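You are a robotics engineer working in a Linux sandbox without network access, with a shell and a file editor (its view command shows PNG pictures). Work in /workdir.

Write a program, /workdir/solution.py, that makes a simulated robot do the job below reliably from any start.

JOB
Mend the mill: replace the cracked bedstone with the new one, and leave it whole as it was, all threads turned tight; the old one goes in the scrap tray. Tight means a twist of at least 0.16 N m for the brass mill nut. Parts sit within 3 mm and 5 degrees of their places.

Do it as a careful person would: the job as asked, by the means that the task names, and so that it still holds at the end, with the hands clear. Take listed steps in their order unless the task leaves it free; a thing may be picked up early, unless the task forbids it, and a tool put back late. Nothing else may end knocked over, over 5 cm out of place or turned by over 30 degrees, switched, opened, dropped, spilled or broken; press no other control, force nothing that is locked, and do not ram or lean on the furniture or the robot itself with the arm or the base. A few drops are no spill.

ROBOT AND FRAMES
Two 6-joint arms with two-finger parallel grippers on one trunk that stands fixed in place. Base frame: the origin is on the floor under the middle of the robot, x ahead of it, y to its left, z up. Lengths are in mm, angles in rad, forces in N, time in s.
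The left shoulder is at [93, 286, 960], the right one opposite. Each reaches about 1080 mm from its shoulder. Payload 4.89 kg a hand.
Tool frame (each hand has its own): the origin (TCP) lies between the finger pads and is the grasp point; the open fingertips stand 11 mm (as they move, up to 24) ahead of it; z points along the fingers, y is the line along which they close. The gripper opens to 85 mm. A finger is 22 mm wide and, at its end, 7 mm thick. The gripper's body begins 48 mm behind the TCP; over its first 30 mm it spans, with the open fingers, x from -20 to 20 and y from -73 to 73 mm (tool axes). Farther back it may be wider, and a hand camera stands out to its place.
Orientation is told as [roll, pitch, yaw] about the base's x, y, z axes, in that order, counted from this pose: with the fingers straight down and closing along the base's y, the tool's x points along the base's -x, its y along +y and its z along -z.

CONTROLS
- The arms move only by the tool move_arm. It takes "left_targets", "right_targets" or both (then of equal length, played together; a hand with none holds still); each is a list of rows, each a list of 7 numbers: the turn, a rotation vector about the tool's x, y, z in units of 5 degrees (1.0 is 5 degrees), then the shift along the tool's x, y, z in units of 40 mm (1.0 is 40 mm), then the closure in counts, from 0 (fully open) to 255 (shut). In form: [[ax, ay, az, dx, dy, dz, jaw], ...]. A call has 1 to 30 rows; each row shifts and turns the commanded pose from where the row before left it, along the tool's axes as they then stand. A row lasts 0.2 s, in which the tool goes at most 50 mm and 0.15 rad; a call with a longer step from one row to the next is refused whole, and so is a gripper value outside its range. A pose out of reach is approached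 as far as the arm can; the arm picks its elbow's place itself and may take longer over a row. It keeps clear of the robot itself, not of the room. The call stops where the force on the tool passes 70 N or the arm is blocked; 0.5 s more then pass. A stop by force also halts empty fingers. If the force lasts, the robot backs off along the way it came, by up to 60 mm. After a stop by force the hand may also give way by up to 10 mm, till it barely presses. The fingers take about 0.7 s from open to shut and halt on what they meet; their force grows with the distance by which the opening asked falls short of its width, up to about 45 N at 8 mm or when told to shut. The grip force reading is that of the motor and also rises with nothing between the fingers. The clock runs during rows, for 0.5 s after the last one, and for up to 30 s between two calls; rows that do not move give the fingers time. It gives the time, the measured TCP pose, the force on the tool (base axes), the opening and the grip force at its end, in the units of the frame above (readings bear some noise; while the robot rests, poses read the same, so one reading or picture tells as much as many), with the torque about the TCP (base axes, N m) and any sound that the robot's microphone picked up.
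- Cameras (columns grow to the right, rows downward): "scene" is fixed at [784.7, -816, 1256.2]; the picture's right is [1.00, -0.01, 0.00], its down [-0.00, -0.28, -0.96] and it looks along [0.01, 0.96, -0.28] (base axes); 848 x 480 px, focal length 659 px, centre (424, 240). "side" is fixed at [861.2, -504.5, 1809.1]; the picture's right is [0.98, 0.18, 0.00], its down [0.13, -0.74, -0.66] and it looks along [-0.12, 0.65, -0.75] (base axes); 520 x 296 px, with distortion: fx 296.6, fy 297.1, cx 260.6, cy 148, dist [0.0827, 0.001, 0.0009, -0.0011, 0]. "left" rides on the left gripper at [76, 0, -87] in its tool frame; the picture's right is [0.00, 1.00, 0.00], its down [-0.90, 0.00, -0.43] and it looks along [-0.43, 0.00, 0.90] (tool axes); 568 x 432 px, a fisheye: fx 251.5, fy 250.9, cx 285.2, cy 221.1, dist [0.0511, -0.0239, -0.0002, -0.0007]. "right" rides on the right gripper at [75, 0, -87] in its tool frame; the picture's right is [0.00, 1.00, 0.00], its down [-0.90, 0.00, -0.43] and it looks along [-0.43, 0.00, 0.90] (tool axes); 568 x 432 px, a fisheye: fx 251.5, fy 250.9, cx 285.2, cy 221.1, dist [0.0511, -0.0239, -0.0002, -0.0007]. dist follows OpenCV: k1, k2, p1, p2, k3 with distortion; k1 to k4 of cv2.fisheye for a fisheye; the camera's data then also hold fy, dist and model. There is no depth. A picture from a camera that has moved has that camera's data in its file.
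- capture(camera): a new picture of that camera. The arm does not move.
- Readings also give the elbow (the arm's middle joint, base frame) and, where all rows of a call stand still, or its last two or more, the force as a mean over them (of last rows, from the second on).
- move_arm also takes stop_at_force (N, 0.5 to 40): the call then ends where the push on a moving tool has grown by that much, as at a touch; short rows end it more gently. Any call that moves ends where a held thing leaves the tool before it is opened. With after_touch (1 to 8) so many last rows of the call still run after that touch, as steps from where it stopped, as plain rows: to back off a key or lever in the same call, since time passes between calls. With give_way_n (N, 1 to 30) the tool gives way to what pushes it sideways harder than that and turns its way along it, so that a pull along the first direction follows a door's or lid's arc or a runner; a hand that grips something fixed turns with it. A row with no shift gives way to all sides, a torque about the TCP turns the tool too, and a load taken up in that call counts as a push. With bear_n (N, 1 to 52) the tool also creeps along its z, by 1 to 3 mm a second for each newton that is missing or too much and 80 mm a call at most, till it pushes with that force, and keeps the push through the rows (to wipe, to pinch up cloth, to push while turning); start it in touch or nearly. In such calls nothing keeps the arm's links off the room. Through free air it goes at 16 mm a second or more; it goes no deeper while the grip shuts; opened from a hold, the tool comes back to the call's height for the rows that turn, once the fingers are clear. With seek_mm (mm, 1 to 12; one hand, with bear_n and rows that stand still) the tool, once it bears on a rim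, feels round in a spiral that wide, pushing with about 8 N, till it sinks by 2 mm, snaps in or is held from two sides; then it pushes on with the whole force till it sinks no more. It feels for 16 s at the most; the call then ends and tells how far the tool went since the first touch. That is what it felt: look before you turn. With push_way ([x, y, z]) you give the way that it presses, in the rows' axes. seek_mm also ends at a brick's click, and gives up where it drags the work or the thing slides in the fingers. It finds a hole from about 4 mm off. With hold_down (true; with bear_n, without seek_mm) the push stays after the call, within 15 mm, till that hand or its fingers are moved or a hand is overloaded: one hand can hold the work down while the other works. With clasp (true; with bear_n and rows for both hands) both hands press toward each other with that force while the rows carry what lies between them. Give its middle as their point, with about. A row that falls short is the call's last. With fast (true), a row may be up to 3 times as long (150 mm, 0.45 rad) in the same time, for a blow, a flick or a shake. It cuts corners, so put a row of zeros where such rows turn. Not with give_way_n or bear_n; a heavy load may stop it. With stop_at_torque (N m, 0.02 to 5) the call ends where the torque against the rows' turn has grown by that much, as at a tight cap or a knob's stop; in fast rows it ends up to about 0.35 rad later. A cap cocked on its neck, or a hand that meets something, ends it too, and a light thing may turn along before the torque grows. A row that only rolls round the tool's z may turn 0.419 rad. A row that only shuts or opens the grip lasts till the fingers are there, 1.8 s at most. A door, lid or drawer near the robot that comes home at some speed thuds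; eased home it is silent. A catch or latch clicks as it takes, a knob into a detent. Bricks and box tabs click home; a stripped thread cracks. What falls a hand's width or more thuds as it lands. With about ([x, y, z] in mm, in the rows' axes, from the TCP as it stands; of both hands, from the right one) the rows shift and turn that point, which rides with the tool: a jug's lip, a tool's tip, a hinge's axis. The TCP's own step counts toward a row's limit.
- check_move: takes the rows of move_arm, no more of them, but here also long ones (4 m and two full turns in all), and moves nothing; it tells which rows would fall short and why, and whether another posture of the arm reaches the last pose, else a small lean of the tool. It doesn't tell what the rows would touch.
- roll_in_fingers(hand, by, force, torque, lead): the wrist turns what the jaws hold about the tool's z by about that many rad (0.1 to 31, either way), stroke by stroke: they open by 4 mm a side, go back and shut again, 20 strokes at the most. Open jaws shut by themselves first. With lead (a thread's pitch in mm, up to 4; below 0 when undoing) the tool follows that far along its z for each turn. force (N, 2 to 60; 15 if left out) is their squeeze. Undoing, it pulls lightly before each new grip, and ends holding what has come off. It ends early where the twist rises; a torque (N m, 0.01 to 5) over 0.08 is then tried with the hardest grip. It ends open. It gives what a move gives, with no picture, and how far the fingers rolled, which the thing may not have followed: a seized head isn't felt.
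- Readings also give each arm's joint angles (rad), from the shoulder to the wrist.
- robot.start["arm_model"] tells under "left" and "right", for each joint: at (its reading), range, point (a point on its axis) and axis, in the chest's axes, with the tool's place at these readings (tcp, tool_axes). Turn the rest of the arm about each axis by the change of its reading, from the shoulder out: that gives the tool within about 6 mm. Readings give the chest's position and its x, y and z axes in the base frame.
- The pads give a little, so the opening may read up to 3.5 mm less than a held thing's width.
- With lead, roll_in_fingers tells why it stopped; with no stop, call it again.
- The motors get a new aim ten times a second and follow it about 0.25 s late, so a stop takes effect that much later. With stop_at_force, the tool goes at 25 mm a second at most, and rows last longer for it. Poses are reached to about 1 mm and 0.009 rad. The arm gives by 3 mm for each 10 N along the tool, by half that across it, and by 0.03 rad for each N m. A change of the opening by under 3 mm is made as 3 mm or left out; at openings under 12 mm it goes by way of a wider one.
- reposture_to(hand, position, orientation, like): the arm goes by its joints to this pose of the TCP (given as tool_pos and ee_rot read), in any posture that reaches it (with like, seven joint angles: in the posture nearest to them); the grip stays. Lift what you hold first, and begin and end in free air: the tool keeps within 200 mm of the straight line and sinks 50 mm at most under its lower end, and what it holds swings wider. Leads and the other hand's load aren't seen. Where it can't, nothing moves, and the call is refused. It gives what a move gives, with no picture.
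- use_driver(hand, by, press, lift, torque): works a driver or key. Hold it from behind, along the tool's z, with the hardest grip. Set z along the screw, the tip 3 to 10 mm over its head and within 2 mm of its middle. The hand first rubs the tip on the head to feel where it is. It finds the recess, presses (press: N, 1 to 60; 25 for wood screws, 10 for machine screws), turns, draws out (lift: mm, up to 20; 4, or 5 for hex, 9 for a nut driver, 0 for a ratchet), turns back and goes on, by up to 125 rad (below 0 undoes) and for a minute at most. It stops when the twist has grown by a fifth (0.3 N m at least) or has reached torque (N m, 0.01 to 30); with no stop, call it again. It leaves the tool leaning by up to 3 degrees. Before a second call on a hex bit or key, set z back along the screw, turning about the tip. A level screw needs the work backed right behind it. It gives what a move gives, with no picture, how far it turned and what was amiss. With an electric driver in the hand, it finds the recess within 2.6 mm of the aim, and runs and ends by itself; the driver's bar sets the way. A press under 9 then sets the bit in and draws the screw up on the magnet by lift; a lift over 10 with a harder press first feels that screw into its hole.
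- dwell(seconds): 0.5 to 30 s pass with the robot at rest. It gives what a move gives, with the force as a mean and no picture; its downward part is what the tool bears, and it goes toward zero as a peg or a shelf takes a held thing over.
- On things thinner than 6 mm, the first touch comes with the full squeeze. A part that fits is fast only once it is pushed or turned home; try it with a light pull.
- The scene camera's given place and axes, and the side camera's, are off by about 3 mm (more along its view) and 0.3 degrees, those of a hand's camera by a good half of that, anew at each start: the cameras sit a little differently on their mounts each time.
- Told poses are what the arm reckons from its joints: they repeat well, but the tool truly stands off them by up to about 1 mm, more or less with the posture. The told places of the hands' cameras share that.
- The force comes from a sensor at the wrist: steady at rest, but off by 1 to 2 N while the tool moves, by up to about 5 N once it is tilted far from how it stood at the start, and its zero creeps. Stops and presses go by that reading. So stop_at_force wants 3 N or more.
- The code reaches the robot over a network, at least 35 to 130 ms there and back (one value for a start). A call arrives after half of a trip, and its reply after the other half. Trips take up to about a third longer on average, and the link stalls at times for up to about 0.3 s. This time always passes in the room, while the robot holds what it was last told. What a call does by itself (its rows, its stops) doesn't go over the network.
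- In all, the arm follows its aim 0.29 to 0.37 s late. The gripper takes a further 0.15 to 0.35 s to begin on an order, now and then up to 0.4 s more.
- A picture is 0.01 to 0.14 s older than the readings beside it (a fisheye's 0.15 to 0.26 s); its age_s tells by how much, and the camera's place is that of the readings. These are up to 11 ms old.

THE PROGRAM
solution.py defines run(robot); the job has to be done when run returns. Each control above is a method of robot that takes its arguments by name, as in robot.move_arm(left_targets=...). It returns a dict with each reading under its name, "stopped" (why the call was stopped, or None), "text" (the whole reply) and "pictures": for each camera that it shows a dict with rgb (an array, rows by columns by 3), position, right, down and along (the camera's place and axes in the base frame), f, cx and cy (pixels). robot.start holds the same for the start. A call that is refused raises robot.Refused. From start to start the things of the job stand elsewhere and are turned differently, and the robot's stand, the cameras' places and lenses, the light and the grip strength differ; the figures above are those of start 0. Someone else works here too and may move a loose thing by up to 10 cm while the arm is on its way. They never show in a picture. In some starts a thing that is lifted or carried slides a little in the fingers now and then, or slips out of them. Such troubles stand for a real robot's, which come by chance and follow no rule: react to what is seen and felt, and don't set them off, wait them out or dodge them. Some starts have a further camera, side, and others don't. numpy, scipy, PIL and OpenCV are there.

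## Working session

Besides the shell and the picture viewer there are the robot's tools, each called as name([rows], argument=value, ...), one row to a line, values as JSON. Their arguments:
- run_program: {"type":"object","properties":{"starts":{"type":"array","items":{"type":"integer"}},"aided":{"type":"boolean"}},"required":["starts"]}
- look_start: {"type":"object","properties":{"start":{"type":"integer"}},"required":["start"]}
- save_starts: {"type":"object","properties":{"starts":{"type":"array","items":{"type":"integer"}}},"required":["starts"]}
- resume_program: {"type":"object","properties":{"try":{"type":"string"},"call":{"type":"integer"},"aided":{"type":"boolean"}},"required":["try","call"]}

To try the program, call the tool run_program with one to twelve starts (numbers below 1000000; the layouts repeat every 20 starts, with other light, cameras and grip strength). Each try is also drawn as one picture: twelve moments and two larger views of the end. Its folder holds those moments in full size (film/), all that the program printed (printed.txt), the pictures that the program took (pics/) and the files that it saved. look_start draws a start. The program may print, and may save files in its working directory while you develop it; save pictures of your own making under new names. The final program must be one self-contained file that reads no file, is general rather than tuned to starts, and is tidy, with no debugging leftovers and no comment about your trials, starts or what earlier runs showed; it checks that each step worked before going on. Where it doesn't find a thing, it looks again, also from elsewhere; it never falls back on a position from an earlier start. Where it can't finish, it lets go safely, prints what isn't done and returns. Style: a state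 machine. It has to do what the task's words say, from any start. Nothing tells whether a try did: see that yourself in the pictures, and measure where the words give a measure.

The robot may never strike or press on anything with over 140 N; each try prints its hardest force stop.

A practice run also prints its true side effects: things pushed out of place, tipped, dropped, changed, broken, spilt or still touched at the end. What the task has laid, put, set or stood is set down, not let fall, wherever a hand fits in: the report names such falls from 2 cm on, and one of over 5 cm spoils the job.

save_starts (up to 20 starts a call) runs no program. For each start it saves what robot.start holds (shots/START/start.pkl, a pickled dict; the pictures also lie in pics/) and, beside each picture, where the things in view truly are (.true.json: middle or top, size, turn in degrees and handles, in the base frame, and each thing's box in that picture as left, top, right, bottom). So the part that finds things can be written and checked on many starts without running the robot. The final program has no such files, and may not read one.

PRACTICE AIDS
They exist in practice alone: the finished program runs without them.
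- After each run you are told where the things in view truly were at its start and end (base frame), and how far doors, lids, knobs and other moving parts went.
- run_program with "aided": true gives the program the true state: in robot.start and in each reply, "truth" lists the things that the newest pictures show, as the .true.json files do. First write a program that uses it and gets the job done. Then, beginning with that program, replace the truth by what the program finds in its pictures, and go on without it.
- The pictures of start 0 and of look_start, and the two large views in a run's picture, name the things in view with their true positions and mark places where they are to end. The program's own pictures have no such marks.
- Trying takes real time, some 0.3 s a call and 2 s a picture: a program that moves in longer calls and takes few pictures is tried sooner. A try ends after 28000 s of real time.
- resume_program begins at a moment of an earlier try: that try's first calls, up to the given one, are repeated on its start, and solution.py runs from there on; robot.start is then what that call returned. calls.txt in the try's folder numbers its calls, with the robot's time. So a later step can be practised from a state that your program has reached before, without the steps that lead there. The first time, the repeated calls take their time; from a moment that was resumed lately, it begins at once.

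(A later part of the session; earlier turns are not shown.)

```bash
cd /workdir && wc -l dev/src/*.py && cat dev/build.sh && cat dev/src/10_shapes.py && cat dev/src/20_vision.py
```

```text
  164 dev/src/10_shapes.py
  220 dev/src/20_vision.py
  124 dev/src/30_arm.py
  238 dev/src/40_bench.py
  132 dev/src/50_hand.py
  337 dev/src/60_job.py
 1215 total
#!/bin/bash
# build.sh [dev]: concatenate src/*.py (and the dev wrapper) into solution.py
cd /workdir/dev; cat src/*.py > ../solution.py; [ "$1" = dev ] && cat wrap.py >> ../solution.py
python3 -m py_compile ../solution.py && wc -l ../solution.py; awk 'length>120{print FILENAME": "FNR" too long"}' src/*.py
"""Mend the pigment mill: swap its cracked bedstone for the new one.

The mill is a stack of parts on an upright spindle, closed by a brass nut. One hand takes the
stack apart, parks the parts on clear wood, lays the cracked stone in the scrap tray and builds
the stack up again on the new stone. Lengths are in mm, angles in rad, forces in N.
"""
import itertools
import math
from dataclasses import dataclass, replace
from enum import Enum, auto

import cv2
import numpy as np
from scipy import ndimage
from scipy.optimize import least_squares
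from scipy.spatial.transform import Rotation

UP = np.array([0.0, 0.0, 1.0])


class Trouble(Exception):
    """A step didn't come off as it should."""


# ---------------------------------------------------------------- the things of the job

@dataclass(frozen=True)
class Shape:
    """A kind of thing. Heights count from its own underside; `seat` counts from the bench."""
    name: str
    colour: str
    radius: float
    height: float
    wall: float = None      # where the wall that has the top's colour begins, if it has one
    bore: float = 0.0
    seat: float = 0.0       # height of the underside when the part is on the mill
    grip: float = 19.5      # height of the point between the finger pads in a grip
    lean: float = 0.0       # how the hand leans to keep its body off the spindle


SPINDLE_TOP = 168.0
SPINDLE_RADIUS = 5.0
THREAD_PITCH = 1.25
CRANK_ARM = 62.0
CRANK_ARM_WIDTH = 12.0
CRANK_ARM_HEIGHT = 8.0
KNOB_RADIUS = 10.0
KNOB_HEIGHT = 44.0
FOOT_RADIUS = 66.0
TRAY_HALF = np.array([64.0, 54.0])
TRAY_WALL = 3.0
TRAY_FLOOR = 4.0
NOMINAL_BENCH = 800.0
STONE_LEAN = 0.75

MILL = Shape("mill", "pale", 59.0, 44.0)
TRAY = Shape("scrap tray", "blue", 85.0, 20.0, wall=7.0)
OLD_STONE = Shape("cracked bedstone", "grey", 28.0, 22.0, wall=0.0, bore=5.0, seat=40.0, lean=STONE_LEAN)
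NEW_STONE = Shape("new bedstone", "white", 28.0, 22.0, bore=5.0, seat=40.0, lean=STONE_LEAN)
RUNNER = Shape("runner stone", "pink", 28.0, 22.0, bore=5.0, seat=62.0, grip=19.0, lean=STONE_LEAN)
HOPPER = Shape("hopper", "copper", 27.0, 34.0, wall=25.0, bore=5.0, seat=84.0, grip=34.5)
COLLAR = Shape("collar", "steel", 12.0, 14.0, bore=5.0, seat=118.0)
CRANK = Shape("crank", "green", 13.0, 22.0, wall=0.0, bore=5.0, seat=132.0, grip=20.5)
NUT = Shape("nut", "brass", 15.0, 16.0, wall=6.0, bore=4.5, seat=155.0)
WORN_STACK = [OLD_STONE, RUNNER, HOPPER, COLLAR, CRANK, NUT]
MENDED_STACK = [NEW_STONE, *WORN_STACK[1:]]


def heading(angle):
    """Level unit vectors at these angles about the vertical."""
    return np.stack([np.cos(angle), np.sin(angle), np.zeros_like(angle, dtype=float)], -1)


def wrap(angle):
    return (angle + math.pi) % math.tau - math.pi


def apart(a, b):
    """Level distance between points."""
    return np.linalg.norm(np.asarray(a)[..., :2] - np.asarray(b)[..., :2], axis=-1)


def ring(radius, height, count=48):
    return radius * heading(np.linspace(0, math.tau, count, endpoint=False)) + height * UP


@dataclass(frozen=True, eq=False)
class Thing:
    """A shape standing upright; `base` is the point under its axis."""
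    shape: Shape
    base: np.ndarray
    yaw: float = 0.0
    quality: float = 0.0

    def gap(self, points):
        """Level distance of points from the thing's footprint, negative inside it."""
        offset = points[..., :2] - self.base[:2]
        cos, sin = math.cos(self.yaw), math.sin(self.yaw)
        along, across = offset @ [cos, sin], offset @ [-sin, cos]
        if self.shape is TRAY:
            return np.maximum(abs(along) - TRAY_HALF[0], abs(across) - TRAY_HALF[1])
        gap = np.hypot(along, across) - self.shape.radius
        if self.shape is CRANK:
            arm = np.hypot(along - np.clip(along, 0, CRANK_ARM), across) - CRANK_ARM_WIDTH / 2
            return np.minimum(gap, arm)
        return gap

    def posts(self):
        """Upright cylinders that hold the thing, each as (base, radius, height)."""
        if self.shape is MILL:
            return [(self.base, FOOT_RADIUS, MILL.height), (self.base, SPINDLE_RADIUS, SPINDLE_TOP)]
        posts = [(self.base, self.shape.radius, self.shape.height)]
        if self.shape is CRANK:
            arm = CRANK_ARM * heading(self.yaw)
            posts += [(self.base + arm * share, CRANK_ARM_WIDTH / 2 + 2, CRANK_ARM_HEIGHT) for share in (0.35, 0.6)]
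            posts.append((self.base + arm, KNOB_RADIUS, KNOB_HEIGHT))
        return posts

    def bodies(self):
        """Convex pieces of the thing, each as points on it."""
        if self.shape is TRAY:
            rim = self.outline(self.base)[0][0]
            return [np.vstack([rim, rim - TRAY.height * UP])]
        return [base + np.vstack([ring(radius, 0.0, 16), ring(radius, height, 16)])
                for base, radius, height in self.posts()]

    def distance(self, points):
        """How far the points are from the thing and from the space under it; of the tray, from its walls."""
        if self.shape is TRAY:
            prisms = [(abs(self.gap(points)), self.base[2] + TRAY.height)]
        else:
            prisms = [(apart(points, base) - radius, base[2] + height) for base, radius, height in self.posts()]
        return np.min([np.hypot(np.maximum(gap, 0), np.maximum(points[..., 2] - top, 0)) for gap, top in prisms], 0)

    def outline(self, eye):
        """Contours seen from `eye`, each as (points, outward directions, colour inside)."""
        shape = self.shape
        along, across = heading(self.yaw), heading(self.yaw + math.pi / 2)
        if shape is TRAY:
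            spread = np.linspace(-0.8, 0.8, 12)[:, None]
            sides = [(sign * a, half, b * other) for sign in (1, -1)
                     for a, b, (half, other) in ((along, across, TRAY_HALF), (across, along, TRAY_HALF[::-1]))]
            edge = np.vstack([out * half + spread * run for out, half, run in sides])
            outward = np.repeat([out for out, _, _ in sides], len(spread), 0)
        else:
            outward = ring(1.0, 0.0)
            if shape is CRANK:
                outward = outward[outward @ along < 0.6]
            edge = shape.radius * outward
        top = np.full(len(edge), shape.height)
        foot = top if shape.wall is None else np.full(len(edge), shape.wall)
        if shape is CRANK:
            run = np.linspace(shape.radius + 5, CRANK_ARM - KNOB_RADIUS - 3, 14)[:, None] * along
            sides = np.repeat([across, -across], len(run), 0)
            edge = np.vstack([edge, np.vstack([run, run]) + sides * CRANK_ARM_WIDTH / 2])
            outward = np.vstack([outward, sides])
            top, foot = np.r_[top, [CRANK_ARM_HEIGHT] * len(sides)], np.r_[foot, [0.0] * len(sides)]
        wall_shows = np.sum((eye - self.base - edge) * outward, 1) > 0
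        contours = [(self.base + edge + np.where(wall_shows, foot, top)[:, None] * UP, outward, shape.colour)]
        if shape.bore:
            contours.append((self.base + ring(shape.bore, shape.height, 24), ring(1.0, 0.0, 24), "shade"))
        return contours


# ---------------------------------------------------------------- seeing

def ramp(value, low, high):
    return np.clip((value - low) / (high - low), 0.0, 1.0)


# How well a pixel suits a colour, from its log redness, blueness and lightness against the bench's wood.
COLOURS = {
    "wood": lambda r, b, l: ramp(np.hypot(r, 0.75 * (b - 0.01)), 0.12, 0.06),
    "pale": lambda r, b, l: ramp(b, 0.08, 0.2) * ramp(r, -0.36, -0.28) * ramp(l, -0.45, 0.15),
    "white": lambda r, b, l: ramp(b, 0.08, 0.2) * ramp(r, -0.4, -0.32) * ramp(r, -0.06, -0.14) * ramp(l, 0.05, 0.6),
    "grey": lambda r, b, l: ramp(b, 0.06, 0.2) * ramp(r, -0.4, -0.3) * ramp(l, 0.6, 0.3),
    "steel": lambda r, b, l: ramp(b - r, 0.08, 0.36) * ramp(r, -0.4, -0.3),
    "pink": lambda r, b, l: ramp(b, 0.06, 0.2) * ramp(r, -0.2, -0.1) * ramp(l, -0.6, 0.0),
    "copper": lambda r, b, l: ramp(r, 0.1, 0.3),
    "brass": lambda r, b, l: np.maximum(ramp(b, -0.08, -0.3) * ramp(r, 0.35, 0.2), ramp(l, 0.55, 0.85)),
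    "green": lambda r, b, l: ramp(r, -0.18, -0.34) * ramp(b, 0.46, 0.38),
    "blue": lambda r, b, l: ramp(b, 0.25, 0.42) * ramp(r, -0.25, -0.38),
    "shade": lambda r, b, l: -l / 0.7,
}


class View:
    """A picture with the place and lens of its camera."""

    def __init__(self, picture):
        self.picture = picture
        self.remount(np.zeros(6))
        rgb = cv2.GaussianBlur(picture["rgb"].astype(np.float32), (0, 0), 0.7) + 6
        tone = np.log(np.dstack([rgb[..., 0] / rgb[..., 1], rgb[..., 2] / rgb[..., 1], rgb.mean(2)]))
        woody = (abs(tone[..., 0] - 0.25) < 0.14) & (abs(tone[..., 1] + 0.36) < 0.15) & (tone[..., 2] > 3.3)
        self.tone = tone - (np.median(tone[woody], 0) if woody.sum() > 500 else np.float32([0.25, -0.34, 4.5]))
        self.covered = np.zeros(rgb.shape[:2], np.uint8)
        if picture.get("model") == "fisheye":
            rows, columns = np.indices(self.covered.shape)
            self.covered[np.hypot(columns - picture["cx"], rows - picture["cy"]) > 0.48 * rgb.shape[1]] = 1
        self.paints = {}

    def remount(self, mount):
        """Correct the told place by a shift and a turn, both in the camera's own axes."""
        told = np.array([self.picture[axis] for axis in ("right", "down", "along")], float)
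        self.eye = self.picture["position"] + mount[:3] @ told
        self.axes = Rotation.from_rotvec(mount[3:]).as_matrix().T @ told

    def project(self, points):
        lens = self.picture
        x, y, z = np.moveaxis((points - self.eye) @ self.axes.T, -1, 0)
        if lens.get("model") == "fisheye":
            off = np.hypot(x, y) + 1e-9
            angle = np.minimum(np.arctan2(off, z), 1.5)
            scale = angle * np.polyval([*lens["dist"][::-1], 1.0], angle ** 2) / off
            u, v = x * scale, y * scale
        else:
            u, v = x / np.maximum(z, 1.0), y / np.maximum(z, 1.0)
            if "dist" in lens:
                k1, k2, p1, p2, k3 = lens["dist"]
                r2 = np.minimum(u * u + v * v, 4.0)
                gain = 1 + r2 * (k1 + r2 * (k2 + r2 * k3))
                u, v = (u * gain + 2 * p1 * u * v + p2 * (r2 + 2 * u * u),
                        v * gain + 2 * p2 * u * v + p1 * (r2 + 2 * v * v))
        return np.stack([lens["cx"] + lens["f"] * u, lens["cy"] + lens.get("fy", lens["f"]) * v], -1)

    def silhouette(self, bodies):
        """Mask of the pixels that these convex bodies, each given by points on it, take up."""
        mask = np.zeros_like(self.covered)
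        for points in bodies:
            pixels = np.clip(self.project(points), -3000, 3000).round().astype(np.int32)
            cv2.fillConvexPoly(mask, cv2.convexHull(pixels), 1)
        return cv2.dilate(mask, np.ones((5, 5), np.uint8))

    def cover(self, bodies):
        """From now on, leave out what these bodies hide."""
        self.covered |= self.silhouette(bodies)
        self.paints.clear()

    def paint(self, colour):
        """How well each pixel suits the colour; NaN where the view is covered."""
        if colour not in self.paints:
            tone = cv2.GaussianBlur(self.tone, (0, 0), 1.0) if colour in ("pink", "wood") else self.tone
            paint = cv2.GaussianBlur(COLOURS[colour](*np.moveaxis(tone, -1, 0)).astype(np.float32), (0, 0), 0.8)
            self.paints[colour] = np.where(self.covered, np.float32("nan"), paint)
        return self.paints[colour]

    def read(self, colour, points):
        return sample(self.paint(colour), self.project(points))


def sample(image, pixels):
    """Interpolated values of a one-channel image; NaN outside it."""
    flat = np.clip(pixels, -9, 9999).reshape(-1, 2).astype(np.float32)
    padded = np.vstack([flat, np.zeros((-len(flat) % 512, 2), np.float32)]).reshape(-1, 512, 2)
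    values = cv2.remap(image, padded, None, cv2.INTER_LINEAR, borderValue=math.nan)
    return values.ravel()[:len(flat)].reshape(pixels.shape[:-1])


def known_mean(values, axis, least=0.0):
    """Mean of the values that are known, as if at least that share of them were, the rest being zero."""
    count = np.maximum(np.isfinite(values).sum(axis), max(least * np.shape(values)[axis], 1))
    return np.nansum(values, axis) / count


def plane_grid(centre, span, cell):
    """Level square grid of points about `centre`, indexed [x, y]."""
    steps = np.arange(-round(span / cell), round(span / cell) + 1) * cell
    return centre + np.stack([*np.meshgrid(steps, steps, indexing="ij"), np.zeros((len(steps),) * 2)], -1)


def peaks(score, count, spacing):
    """Indices of the highest local maxima."""
    tops = np.argwhere((score == ndimage.maximum_filter(score, spacing)) & (score > score.min()))
    return [tuple(tops[i]) for i in np.argsort(-score[tuple(tops.T)])[:count]]


def contrasts(view, thing, moves):
    """Colour step across each contour point, for each small move (dx, dy, dz, dyaw) of the thing."""
    found = []
    for points, outward, colour in thing.outline(view.eye):
        pixels = view.project(points)
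        tangent = view.project(points + 0.2 * np.cross(UP, outward)) - pixels
        normal = tangent[:, ::-1] * [1, -1] / (np.linalg.norm(tangent, axis=1, keepdims=True) + 1e-9)
        normal *= np.sign(np.sum(normal * (view.project(points + 0.2 * outward) - pixels), 1, keepdims=True))
        swing = np.cross(UP, points - thing.base)
        slopes = np.array([(view.project(points + 0.01 * way) - pixels) / 0.01 for way in (*np.eye(3), swing)])
        moved = pixels + np.tensordot(moves, slopes, 1)
        paint = view.paint(colour)
        found.append(np.clip(sample(paint, moved - 1.6 * normal) - sample(paint, moved + 1.6 * normal), -1, 1))
    return np.hstack(found)


def align(views, thing, step=2.0, free_height=False):
    """Slide the thing's outline onto the pictures; its quality is the mean colour step across it."""
    turns = thing.shape in (TRAY, CRANK)
    taps = np.arange(-3, 4)
    grid = np.array(list(itertools.product(taps, taps, taps if free_height else [0], taps / 55 if turns else [0])))
    for size in (step, step / 2, step / 4, 0.2):
        moves = grid * size
        score = known_mean(np.hstack([contrasts(view, thing, moves) for view in views]), 1, 0.6 / len(views))
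        best = np.argmax(score - 1e-6 * np.abs(grid).sum(1))
        thing = Thing(thing.shape, thing.base + moves[best, :3], thing.yaw + moves[best, 3], float(score[best]))
    return thing


def locate(views, shape, centre, span):
    """The best match for an upright shape on the level of `centre`, within `span` of it, or None."""
    cell = 4.0 if shape in (TRAY, MILL) else 2.0
    level = {TRAY: 14.0, CRANK: 12.0}.get(shape, shape.height)
    grid = plane_grid(centre + level * UP, span + shape.radius + 20, cell)
    patch = plane_grid(np.zeros(3), 20 + (CRANK_ARM + 10 if shape is CRANK else shape.radius), cell)
    yaws = {TRAY: np.arange(12) * math.pi / 12, CRANK: np.arange(32) * math.tau / 32}.get(shape, [0.0])
    paints = np.array([view.read(shape.colour, grid) for view in views])
    seen, paint = np.float32(np.isfinite(paints).sum(0)), np.nansum(paints, 0)

    def share(region):
        kernel = np.float32(region) / region.sum()
        blur = lambda image: cv2.filter2D(image, -1, kernel, borderType=cv2.BORDER_CONSTANT)
        return blur(paint) / np.maximum(blur(seen), 0.6)

    scores = []
    for yaw in yaws:
        gap = Thing(shape, np.zeros(3), yaw).gap(patch)
        inside = (gap < 0) & (gap > -22) if shape is MILL else gap < 0
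        scores.append(share(inside) - share((gap > 4) & (gap < 16)))
    score = np.where(apart(grid, centre) <= span, np.max(scores, 0), -1.0)
    found = [align(views, Thing(shape, grid[i] - level * UP, yaws[np.argmax([s[i] for s in scores])]))
             for i in peaks(score, 4, 9) if score[i] > 0.12]
    return max(found, key=lambda thing: thing.quality, default=None)


def mill_candidates(views, bench):
    """Places where the pictures show the mill's bands of colour over one another, likeliest first."""
    grid = plane_grid(np.array([700.0, 0.0, bench]), 800, 8.0)[45:-45]
    bands = (("wood", 88, 0), ("green", 63, 9), ("pale", 48, 42), ("copper", 24, 107))
    score = np.zeros(grid.shape[:2])
    for view in views:
        towards = np.arctan2(view.eye[1] - grid[..., 1], view.eye[0] - grid[..., 0])
        arc = heading(towards[..., None] + np.linspace(-1.1, 1.1, 5))
        shares = [known_mean(view.read(colour, grid[:, :, None] + radius * arc + height * UP), -1)
                  for colour, radius, height in bands]
        score += np.prod(np.array(shares) + 0.05, 0) ** 0.5
    return [grid[i] for i in peaks(ndimage.gaussian_filter(score, 1.0), 4, 15)]


def crank_yaw(views, mill):
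    """The way that the crank points on the mill, as a thing, by the green of its arm."""
    base = mill.base + CRANK.seat * UP
    yaws = np.radians(np.arange(0, 360, 1.0))
    run = np.linspace(20, CRANK_ARM - 14, 12)[:, None]

    def strip(aside):
        points = base + run * heading(yaws)[:, None] + aside * heading(yaws + math.pi / 2)[:, None] + 3 * UP
        return known_mean(np.hstack([view.read("green", points) for view in views]), 1)

    half = CRANK_ARM_WIDTH / 2
    score = (strip(half - 2) + strip(2 - half) - strip(half + 4) - strip(-half - 4)) / 2
    score = ndimage.gaussian_filter1d(score, 2.0, mode="wrap")
    return Thing(CRANK, base, wrap(yaws[np.argmax(score)]), float(score.max()))


def calibrate(views, mill, height_doubt):
    """Fit the camera's mounting error and the mill's place to where the views show the dish and the nut.

    Returns the mounting error and the mill; the views are corrected by it."""
    marks = []
    for view in views:
        for shape, seat in ((MILL, 0.0), (NUT, NUT.seat)):
            found = align([view], Thing(shape, mill.base + seat * UP), free_height=shape is MILL)
            if found.quality > 0.35:
                marks.append((view, seat + shape.height, view.project(found.base + shape.height * UP)))

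    def misfit(x):
        for view in views:
            view.remount(x[:6] * [1, 1, 1, 0.001, 0.001, 0.001])
        errors = [(view.project(mill.base + x[6:] + height * UP) - pixel) / 0.7 for view, height, pixel in marks]
        return np.concatenate([*errors, x / [1.5, 1.5, 2.5, 5, 5, 5, 20, 20, height_doubt]])

    x = least_squares(misfit, np.zeros(9), loss="soft_l1").x
    misfit(x)
    return x[:6] * [1, 1, 1, 0.001, 0.001, 0.001], replace(mill, base=mill.base + x[6:])
```

```bash
cd /workdir && cat dev/src/30_arm.py && cat dev/src/40_bench.py
```

```text
# ---------------------------------------------------------------- the hand's shape and the arm's reach

FULL_OPENING = 85.3
PADS_AHEAD = 8.0        # from the TCP to the middle of the pads when they hold a part
UPPER_ARM = 425.0
FOREARM = 392.0
WRIST_ASIDE = 134.0     # how far the wrist runs beside the plane of the arm's links
WRIST_LINK = 100.0
WRIST_BEHIND = 242.0    # from the wrist's centre to the TCP
ROLL_RANGE = 2.75       # how far the last joint is turned either way


def fingertip(opening):
    """How far the fingertips stand ahead of the TCP: their links swing forward as they close."""
    return math.sqrt(57.15 ** 2 - (opening / 2 - 5.2) ** 2) - 32.2


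def hand_bodies(opening):
    """Convex pieces of the gripper that its camera can see, as points in the tool frame."""
    half, tip = opening / 2, fingertip(opening)

    def slab(*sections):
        corners = [[(x, y, z) for x in (-depth, depth) for y in span] for depth, span, z in sections]
        return np.vstack([np.linspace(a, b, 5).reshape(-1, 3) for a, b in zip(corners, corners[1:])])

    pad = slab((11.5, (half - 1, half + 8), tip), (14, (half - 1, half + 14), tip - 38))
    links = slab((20, (half - 2, half + 32), tip - 36), (20, (2, 75), -70), (20, (2, 75), -95))
    return [pad, links, pad * [1, -1, 1], links * [1, -1, 1], slab((20, (-42, 42), -47), (38, (-42, 42), -90))]


def hand_balls(opening):
    """Balls that hold the gripper and its camera, as rows of (x, y, z, radius) in the tool frame."""
    half, tip = opening / 2, fingertip(opening)
    finger = np.array([(-6, half + 4, tip - 5, 7), (6, half + 4, tip - 5, 7), (0, half + 6, tip - 22, 13),
                       (0, half + 14, tip - 46, 20), (0, 48, -68, 26)])
    body = [(0, 0, -88, 42), (0, 0, -135, 42), (0, 0, -185, 42), (80, 0, -99, 26), (-42, 0, -99, 26)]
    return np.vstack([finger, finger * [1, -1, 1, 1], body])


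@dataclass(frozen=True, eq=False)
class Pose:
    """The TCP's place, the way that the hand faces, and how far its fingers lean that way.

    Place and azimuth may be arrays of many poses."""
    point: np.ndarray
    azimuth: float
    lean: float = 0.0

    @property
    def axes(self):
        ahead, cos, sin = heading(self.azimuth), math.cos(self.lean), math.sin(self.lean)
        return np.stack([-cos * ahead - sin * UP, np.cross(UP, ahead), sin * ahead - cos * UP], -1)

    def shifted(self, by):
        return replace(self, point=self.point + by)

    def at_height(self, height):
        return self.shifted((height - self.point[2]) * UP)

    def towards(self, other, share):
        mix = lambda a, b: a + share * (b - a)
        return Pose(mix(self.point, other.point), mix(self.azimuth, other.azimuth), mix(self.lean, other.lean))


def grasp_pose(shape, base, azimuth, lean):
    """The pose in which the hand holds a part whose underside is at `base`."""
    pads = Pose(base + shape.grip * UP, azimuth, lean)
    return pads.shifted(-PADS_AHEAD * pads.axes[..., 2])


def wide_for(shape):
    return 2 * shape.radius + 16


class Arm:
    """The geometry of one arm."""

    def __init__(self, name, start):
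        self.name = name
        self.side = 1 if name == "left" else -1
        self.root = start["chest position"] + np.array(start["arm_model"][name]["point"][0]) @ start["chest axes"]

    def radial(self, point):
        """The azimuth at which the hand faces straight along the arm at this point."""
        offset = point - self.root
        aside = np.arcsin(WRIST_ASIDE / np.maximum(apart(point, self.root), WRIST_ASIDE))
        return np.arctan2(offset[..., 1], offset[..., 0]) + self.side * aside

    def unwind(self, point, azimuth):
        """The same azimuth, counted so that the last joint gets there without passing its stop."""
        return self.radial(point) + wrap(azimuth - self.radial(point))

    def wrist(self, pose):
        """The wrist's centre, the end of the forearm, and the azimuth of the links' plane."""
        fingers = pose.axes[..., 2]
        centre = pose.point - WRIST_BEHIND * fingers
        plane = self.radial(centre)
        normal = heading(plane + math.pi / 2)
        link = np.cross(fingers, normal)
        link /= np.linalg.norm(link, axis=-1, keepdims=True)
        return centre, centre - WRIST_LINK * link + self.side * WRIST_ASIDE * normal, plane

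    def slack(self, pose):
        """How much farther the arm could stretch in this pose."""
        return UPPER_ARM + FOREARM - np.linalg.norm(self.wrist(pose)[1] - self.root, axis=-1)

    def within_reach(self, pose):
        """The pose, drawn toward the arm's root as far as it has to be."""
        while self.slack(pose) < 6:
            pose = pose.shifted(-4 * heading(self.wrist(pose)[2]))
        return pose

    def balls(self, pose, opening):
        """Centres and radii of balls that hold the hand, the wrist and the lower forearm."""
        hand = hand_balls(opening)
        centres = pose.point[..., None, :] + np.einsum("...ij,kj->...ki", pose.axes, hand[:, :3])
        centre, end, plane = self.wrist(pose)
        bend = end - self.side * WRIST_ASIDE * heading(plane + math.pi / 2)
        up_arm = self.root + 150 * UP - end
        up_arm /= np.linalg.norm(up_arm, axis=-1, keepdims=True)
        links = [centre, (centre + bend) / 2, *np.linspace(bend, end, 4), *np.linspace(end, end + 180 * up_arm, 4)[1:]]
        return np.concatenate([centres, np.stack(links, -2)], -2), np.r_[hand[:, 3], [48.0] * len(links)]


# ---------------------------------------------------------------- the bench

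MAP_SPAN = 560.0
MAP_CELL = 4.0


def front_edge(points):
    """A point on the longest side of this patch that faces the robot, and the way in from there."""
    corners = cv2.approxPolyDP(cv2.convexHull(np.float32(points[:, :2])), 8, True)[:, 0]
    corners = np.c_[corners, np.zeros(len(corners))]
    inward = np.cross(UP, np.roll(corners, -1, 0) - corners)
    inward *= np.sign(np.sum(inward * (corners.mean(0) - corners), 1, keepdims=True))
    length = np.linalg.norm(inward, axis=1)
    best = np.argmax(length * (np.sum(inward * corners, 1) > 0))
    return corners[best], inward[best] / length[best]


class Bench:
    """What is known of the bench: where its wood is clear, and where the things of the job stand."""

    def __init__(self, views, things):
        self.things = {thing.shape: thing for thing in things}
        self.stack = list(WORN_STACK)
        self.grid = plane_grid(self.mill.base, MAP_SPAN, MAP_CELL)
        for view in views:
            view.cover([body for thing in things for body in thing.bodies()])
        votes = np.array([view.read("wood", self.grid) for view in views])
        seen = np.isfinite(votes).any(0)
        wood = ndimage.median_filter(known_mean(votes, 0), 3) > 0.58
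        flecks, _ = ndimage.label(seen & ~wood)
        wood |= (flecks > 0) & (np.bincount(flecks.ravel())[flecks] < 25)
        gaps = {thing.shape: thing.gap(self.grid) for thing in things}
        shaded = (np.min(list(gaps.values()), 0) < 20) | (gaps[MILL] < 48)
        patches, _ = ndimage.label(ndimage.binary_opening(wood | shaded, iterations=3))
        patch = patches == patches[len(patches) // 2, len(patches) // 2]
        front, inward = front_edge(self.grid[patch & wood])
        depth = (self.grid - front) @ inward
        self.clear_radius = MAP_CELL * ndimage.distance_transform_edt(np.pad(patch & (depth > 0), 1))[1:-1, 1:-1]
        clutter = seen & (depth > 20) & ~wood & ~shaded
        self.clutter_gap = MAP_CELL * ndimage.distance_transform_edt(~clutter)
        self.clutter_top = self.level + np.minimum(40 + MAP_CELL * ndimage.distance_transform_edt(clutter), 100)

    @property
    def mill(self):
        return self.things[MILL]

    @property
    def level(self):
        return self.mill.base[2]

    def seat(self, shape):
        return self.mill.base + shape.seat * UP

    def scrapped(self):
        stone = self.things.get(OLD_STONE)
        return stone is not None and bool(self.things[TRAY].gap(stone.base) < -OLD_STONE.radius + 6)

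    def note(self, thing):
        """Take in where a thing stands now; what is on the mill or in the tray goes along with it."""
        for shape in {MILL: self.stack, TRAY: [OLD_STONE] * self.scrapped()}.get(thing.shape, []):
            rider = self.things[shape]
            self.things[shape] = replace(rider, base=rider.base + thing.base - self.things[thing.shape].base)
        self.things[thing.shape] = thing

    def take(self, shape):
        """The part is off the bench and off the mill."""
        self.things.pop(shape, None)
        self.stack = [part for part in self.stack if part is not shape]

    def lookup(self, table, points):
        index = np.clip(np.rint((points - self.grid[0, 0]) / MAP_CELL).astype(int), 0, len(table) - 1)
        return table[index[..., 0], index[..., 1]]


# ---------------------------------------------------------------- choosing grips and places

HOVER = 70.0            # how far over a place on the bench the hand stops to look
CLEAR_OF_MILL = SPINDLE_TOP + 15
OTHER_HAND_COST = 2.5
DETOUR_COST = 5.0


class Goal(Enum):
    BENCH = auto()
    TRAY = auto()
    MILL = auto()


@dataclass(frozen=True, eq=False)
class Hold:
    """A way to hold a part that stands at `base`; `strain` tells how awkward it is."""
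    arm: Arm
    shape: Shape
    base: np.ndarray
    azimuth: float
    lean: float
    strain: float

    @property
    def pose(self):
        return grasp_pose(self.shape, self.base, self.azimuth, self.lean)


@dataclass(frozen=True, eq=False)
class Errand:
    """One part carried by one hand; `heir` is the arm that will carry it on from the bench."""
    arm: Arm
    shape: Shape
    lean: float
    goal: Goal
    heir: Arm
    cost: float


def shortfall(value, wanted, scale):
    return (np.maximum(wanted - value, 0) / scale) ** 2


class Planner:
    """Chooses hands, grips and places that are within reach and keep clear of the other things."""

    def __init__(self, bench, main, other):
        self.bench, self.main, self.other = bench, main, other

    def strain(self, arm, shape, base, azimuth, lean):
        """How awkward it is to hold a part that stands at `base`; infinite where it can't be done."""
        bench, pose = self.bench, grasp_pose(shape, base, azimuth, lean)
        centres, radii = arm.balls(pose, wide_for(shape))
        on_mill = bool(np.all(apart(base, bench.mill.base) < 1))
        others = [thing for kind, thing in bench.things.items()
                  if kind is not shape and not (on_mill and kind in (MILL, *bench.stack))]
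        room = np.min([thing.distance(centres) - radii for thing in others], (0, -1))
        over = np.maximum(centres[..., 2] - bench.lookup(bench.clutter_top, centres), 0)
        clutter_room = np.min(np.hypot(bench.lookup(bench.clutter_gap, centres), over) - radii, -1)
        raised = pose.shifted((CLEAR_OF_MILL - shape.seat if on_mill else HOVER) * UP)
        slack = np.minimum(arm.slack(pose), arm.slack(raised))
        twist = abs(wrap(azimuth - arm.radial(base)))
        cost = ((twist * (0.7 + 1.5 * lean)) ** 2 + shortfall(slack, 40, 18)
                + shortfall(room, 26, 9) + shortfall(clutter_room, 20, 11))
        return np.where((slack > 6) & (room > 3) & (twist < ROLL_RANGE - 2 * lean), cost, np.inf)

    def best_hold(self, arm, shape, lean, bases, azimuths=None, extra=0.0):
        """The least awkward of these places and azimuths."""
        bases = np.reshape(bases, (-1, 1, 3))
        if azimuths is None:
            azimuths = arm.radial(bases) + np.linspace(-1.6, 1.6, 33)
        azimuths = arm.unwind(bases, azimuths + np.zeros((len(bases), 1)))
        cost = self.strain(arm, shape, bases, azimuths, lean) + extra
        row, column = np.unravel_index(np.argmin(cost), cost.shape)
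        return Hold(arm, shape, bases[row, 0], float(azimuths[row, column]), lean, float(cost[row, column]))

    def pick(self, arm, shape, lean):
        """How to take a part from where it stands; the crank's arm has to run between the fingers."""
        thing = self.bench.things[shape]
        azimuths = thing.yaw + np.array([0, math.pi]) if shape is CRANK else None
        return self.best_hold(arm, shape, lean, thing.base, azimuths)

    def scrap(self, arm, lean):
        """Where in the tray, and how, to lay the cracked stone."""
        tray = self.bench.things[TRAY]
        bases = plane_grid(tray.base + TRAY_FLOOR * UP, 32, 4.0).reshape(-1, 3)
        bases = bases[tray.gap(bases) < -OLD_STONE.radius - TRAY_WALL - 5]
        return self.best_hold(arm, OLD_STONE, lean, bases, extra=(apart(bases, tray.base)[:, None] / 16) ** 2)

    def park(self, arm, shape, lean, heir, turn=0.0):
        """Where on clear wood, and how, to stand a part whose yaw is `turn` past the hand's azimuth."""
        bench = self.bench
        bases = bench.grid[::3, ::3][bench.clear_radius[::3, ::3] > shape.radius + 18]
        bases = bases[apart(bases, bench.mill.base) < 400]
        if not len(bases):
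            raise Trouble("no clear place on the bench")
        azimuths = arm.radial(bases)[:, None] + np.linspace(-1.2, 1.2, 9)
        others = [thing for thing in bench.things.values() if thing.shape is not shape]
        reserved = self.reserved(shape)
        spare, gaps = [], []
        for offset, radius, height in Thing(shape, np.zeros(3)).posts():
            points = bases[:, None] + offset[0] * heading(azimuths + turn)
            spare.append(bench.lookup(bench.clear_radius, points) - radius)
            gaps += [thing.gap(points) - radius for thing in others]
            gaps += [np.hypot(apart(points, centre), max(centre[2] - bench.level - height, 0)) - size - radius + 15
                     for centre, size in reserved]
        spare, gap = np.min(spare, 0), np.min(gaps, 0)
        cost = shortfall(spare, 50, 20) + shortfall(gap, 55, 20) + (apart(bases, bench.mill.base)[:, None] / 250) ** 2
        if heir is not arm or lean != shape.lean:
            cost += self.strain(heir, shape, bases, heir.radial(bases), shape.lean)[:, None]
        return self.best_hold(arm, shape, lean, bases, azimuths, np.where((spare > 14) & (gap > 22), cost, np.inf))

    def reserved(self, shape):
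        """Balls of room that the leaning hand will need for the stones, other than this one."""
        bench, holds = self.bench, []
        if shape is not OLD_STONE and not bench.scrapped():
            holds.append(min((self.scrap(arm, STONE_LEAN) for arm in (self.main, self.other)),
                             key=lambda hold: hold.strain + OTHER_HAND_COST * (hold.arm is self.other)))
        holds += [self.pick(self.main, stone, STONE_LEAN) for stone in (NEW_STONE, RUNNER)
                  if stone is not shape and stone in bench.things and stone not in bench.stack]
        if not shape.lean and RUNNER in bench.stack and OLD_STONE in bench.stack:
            holds.append(self.park(self.main, RUNNER, STONE_LEAN, self.main))
        balls = []
        for hold in holds:
            if math.isfinite(hold.strain):
                balls += [*zip(*hold.arm.balls(hold.pose, wide_for(hold.shape))), (hold.base, hold.shape.radius)]
        return [(centre, size) for centre, size in balls if centre[2] - size < bench.level + 80]

    def errand(self, shape, goal):
        """The easiest way to get a part to its goal, or to a place from where that is easier."""
        arms = {self.main: 0.0, self.other: OTHER_HAND_COST}
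        leans = [shape.lean] if shape in self.bench.stack or shape is CRANK else [0.0, 0.35, STONE_LEAN]
        picks = {(arm, lean): self.pick(arm, shape, lean).strain + cost for arm, cost in arms.items() for lean in leans}
        heir = self.main
        if goal is Goal.TRAY:
            direct = [Errand(arm, shape, lean, goal, arm, cost + self.scrap(arm, lean).strain)
                      for (arm, lean), cost in picks.items()]
            heir = min(arms, key=lambda arm: self.scrap(arm, STONE_LEAN).strain)
            onward = self.scrap(heir, STONE_LEAN).strain
        else:
            direct, onward = [Errand(heir, shape, shape.lean, goal, heir, picks[heir, shape.lean])], 0.0
        best = min(direct, key=lambda errand: errand.cost)
        if best.cost < onward + DETOUR_COST or goal is Goal.BENCH:
            return best
        detours = [Errand(arm, shape, lean, Goal.BENCH, heir,
                          cost + self.park(arm, shape, lean, heir).strain + onward + DETOUR_COST)
                   for (arm, lean), cost in picks.items() if math.isfinite(cost)]
        return min([best, *detours], key=lambda errand: errand.cost)

    def next_errand(self):
        """What to carry next, or None once the mill is built up again."""
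        stack = self.bench.stack
        if NEW_STONE not in stack:
            fetch = self.errand(NEW_STONE, Goal.MILL)
            if fetch.goal is Goal.BENCH:
                return fetch
        if stack != MENDED_STACK[:len(stack)] and stack[-1] is not OLD_STONE:
            return self.errand(stack[-1], Goal.BENCH)
        if not self.bench.scrapped():
            return self.errand(OLD_STONE, Goal.TRAY)
        return self.errand(MENDED_STACK[len(stack)], Goal.MILL) if stack != MENDED_STACK else None
```

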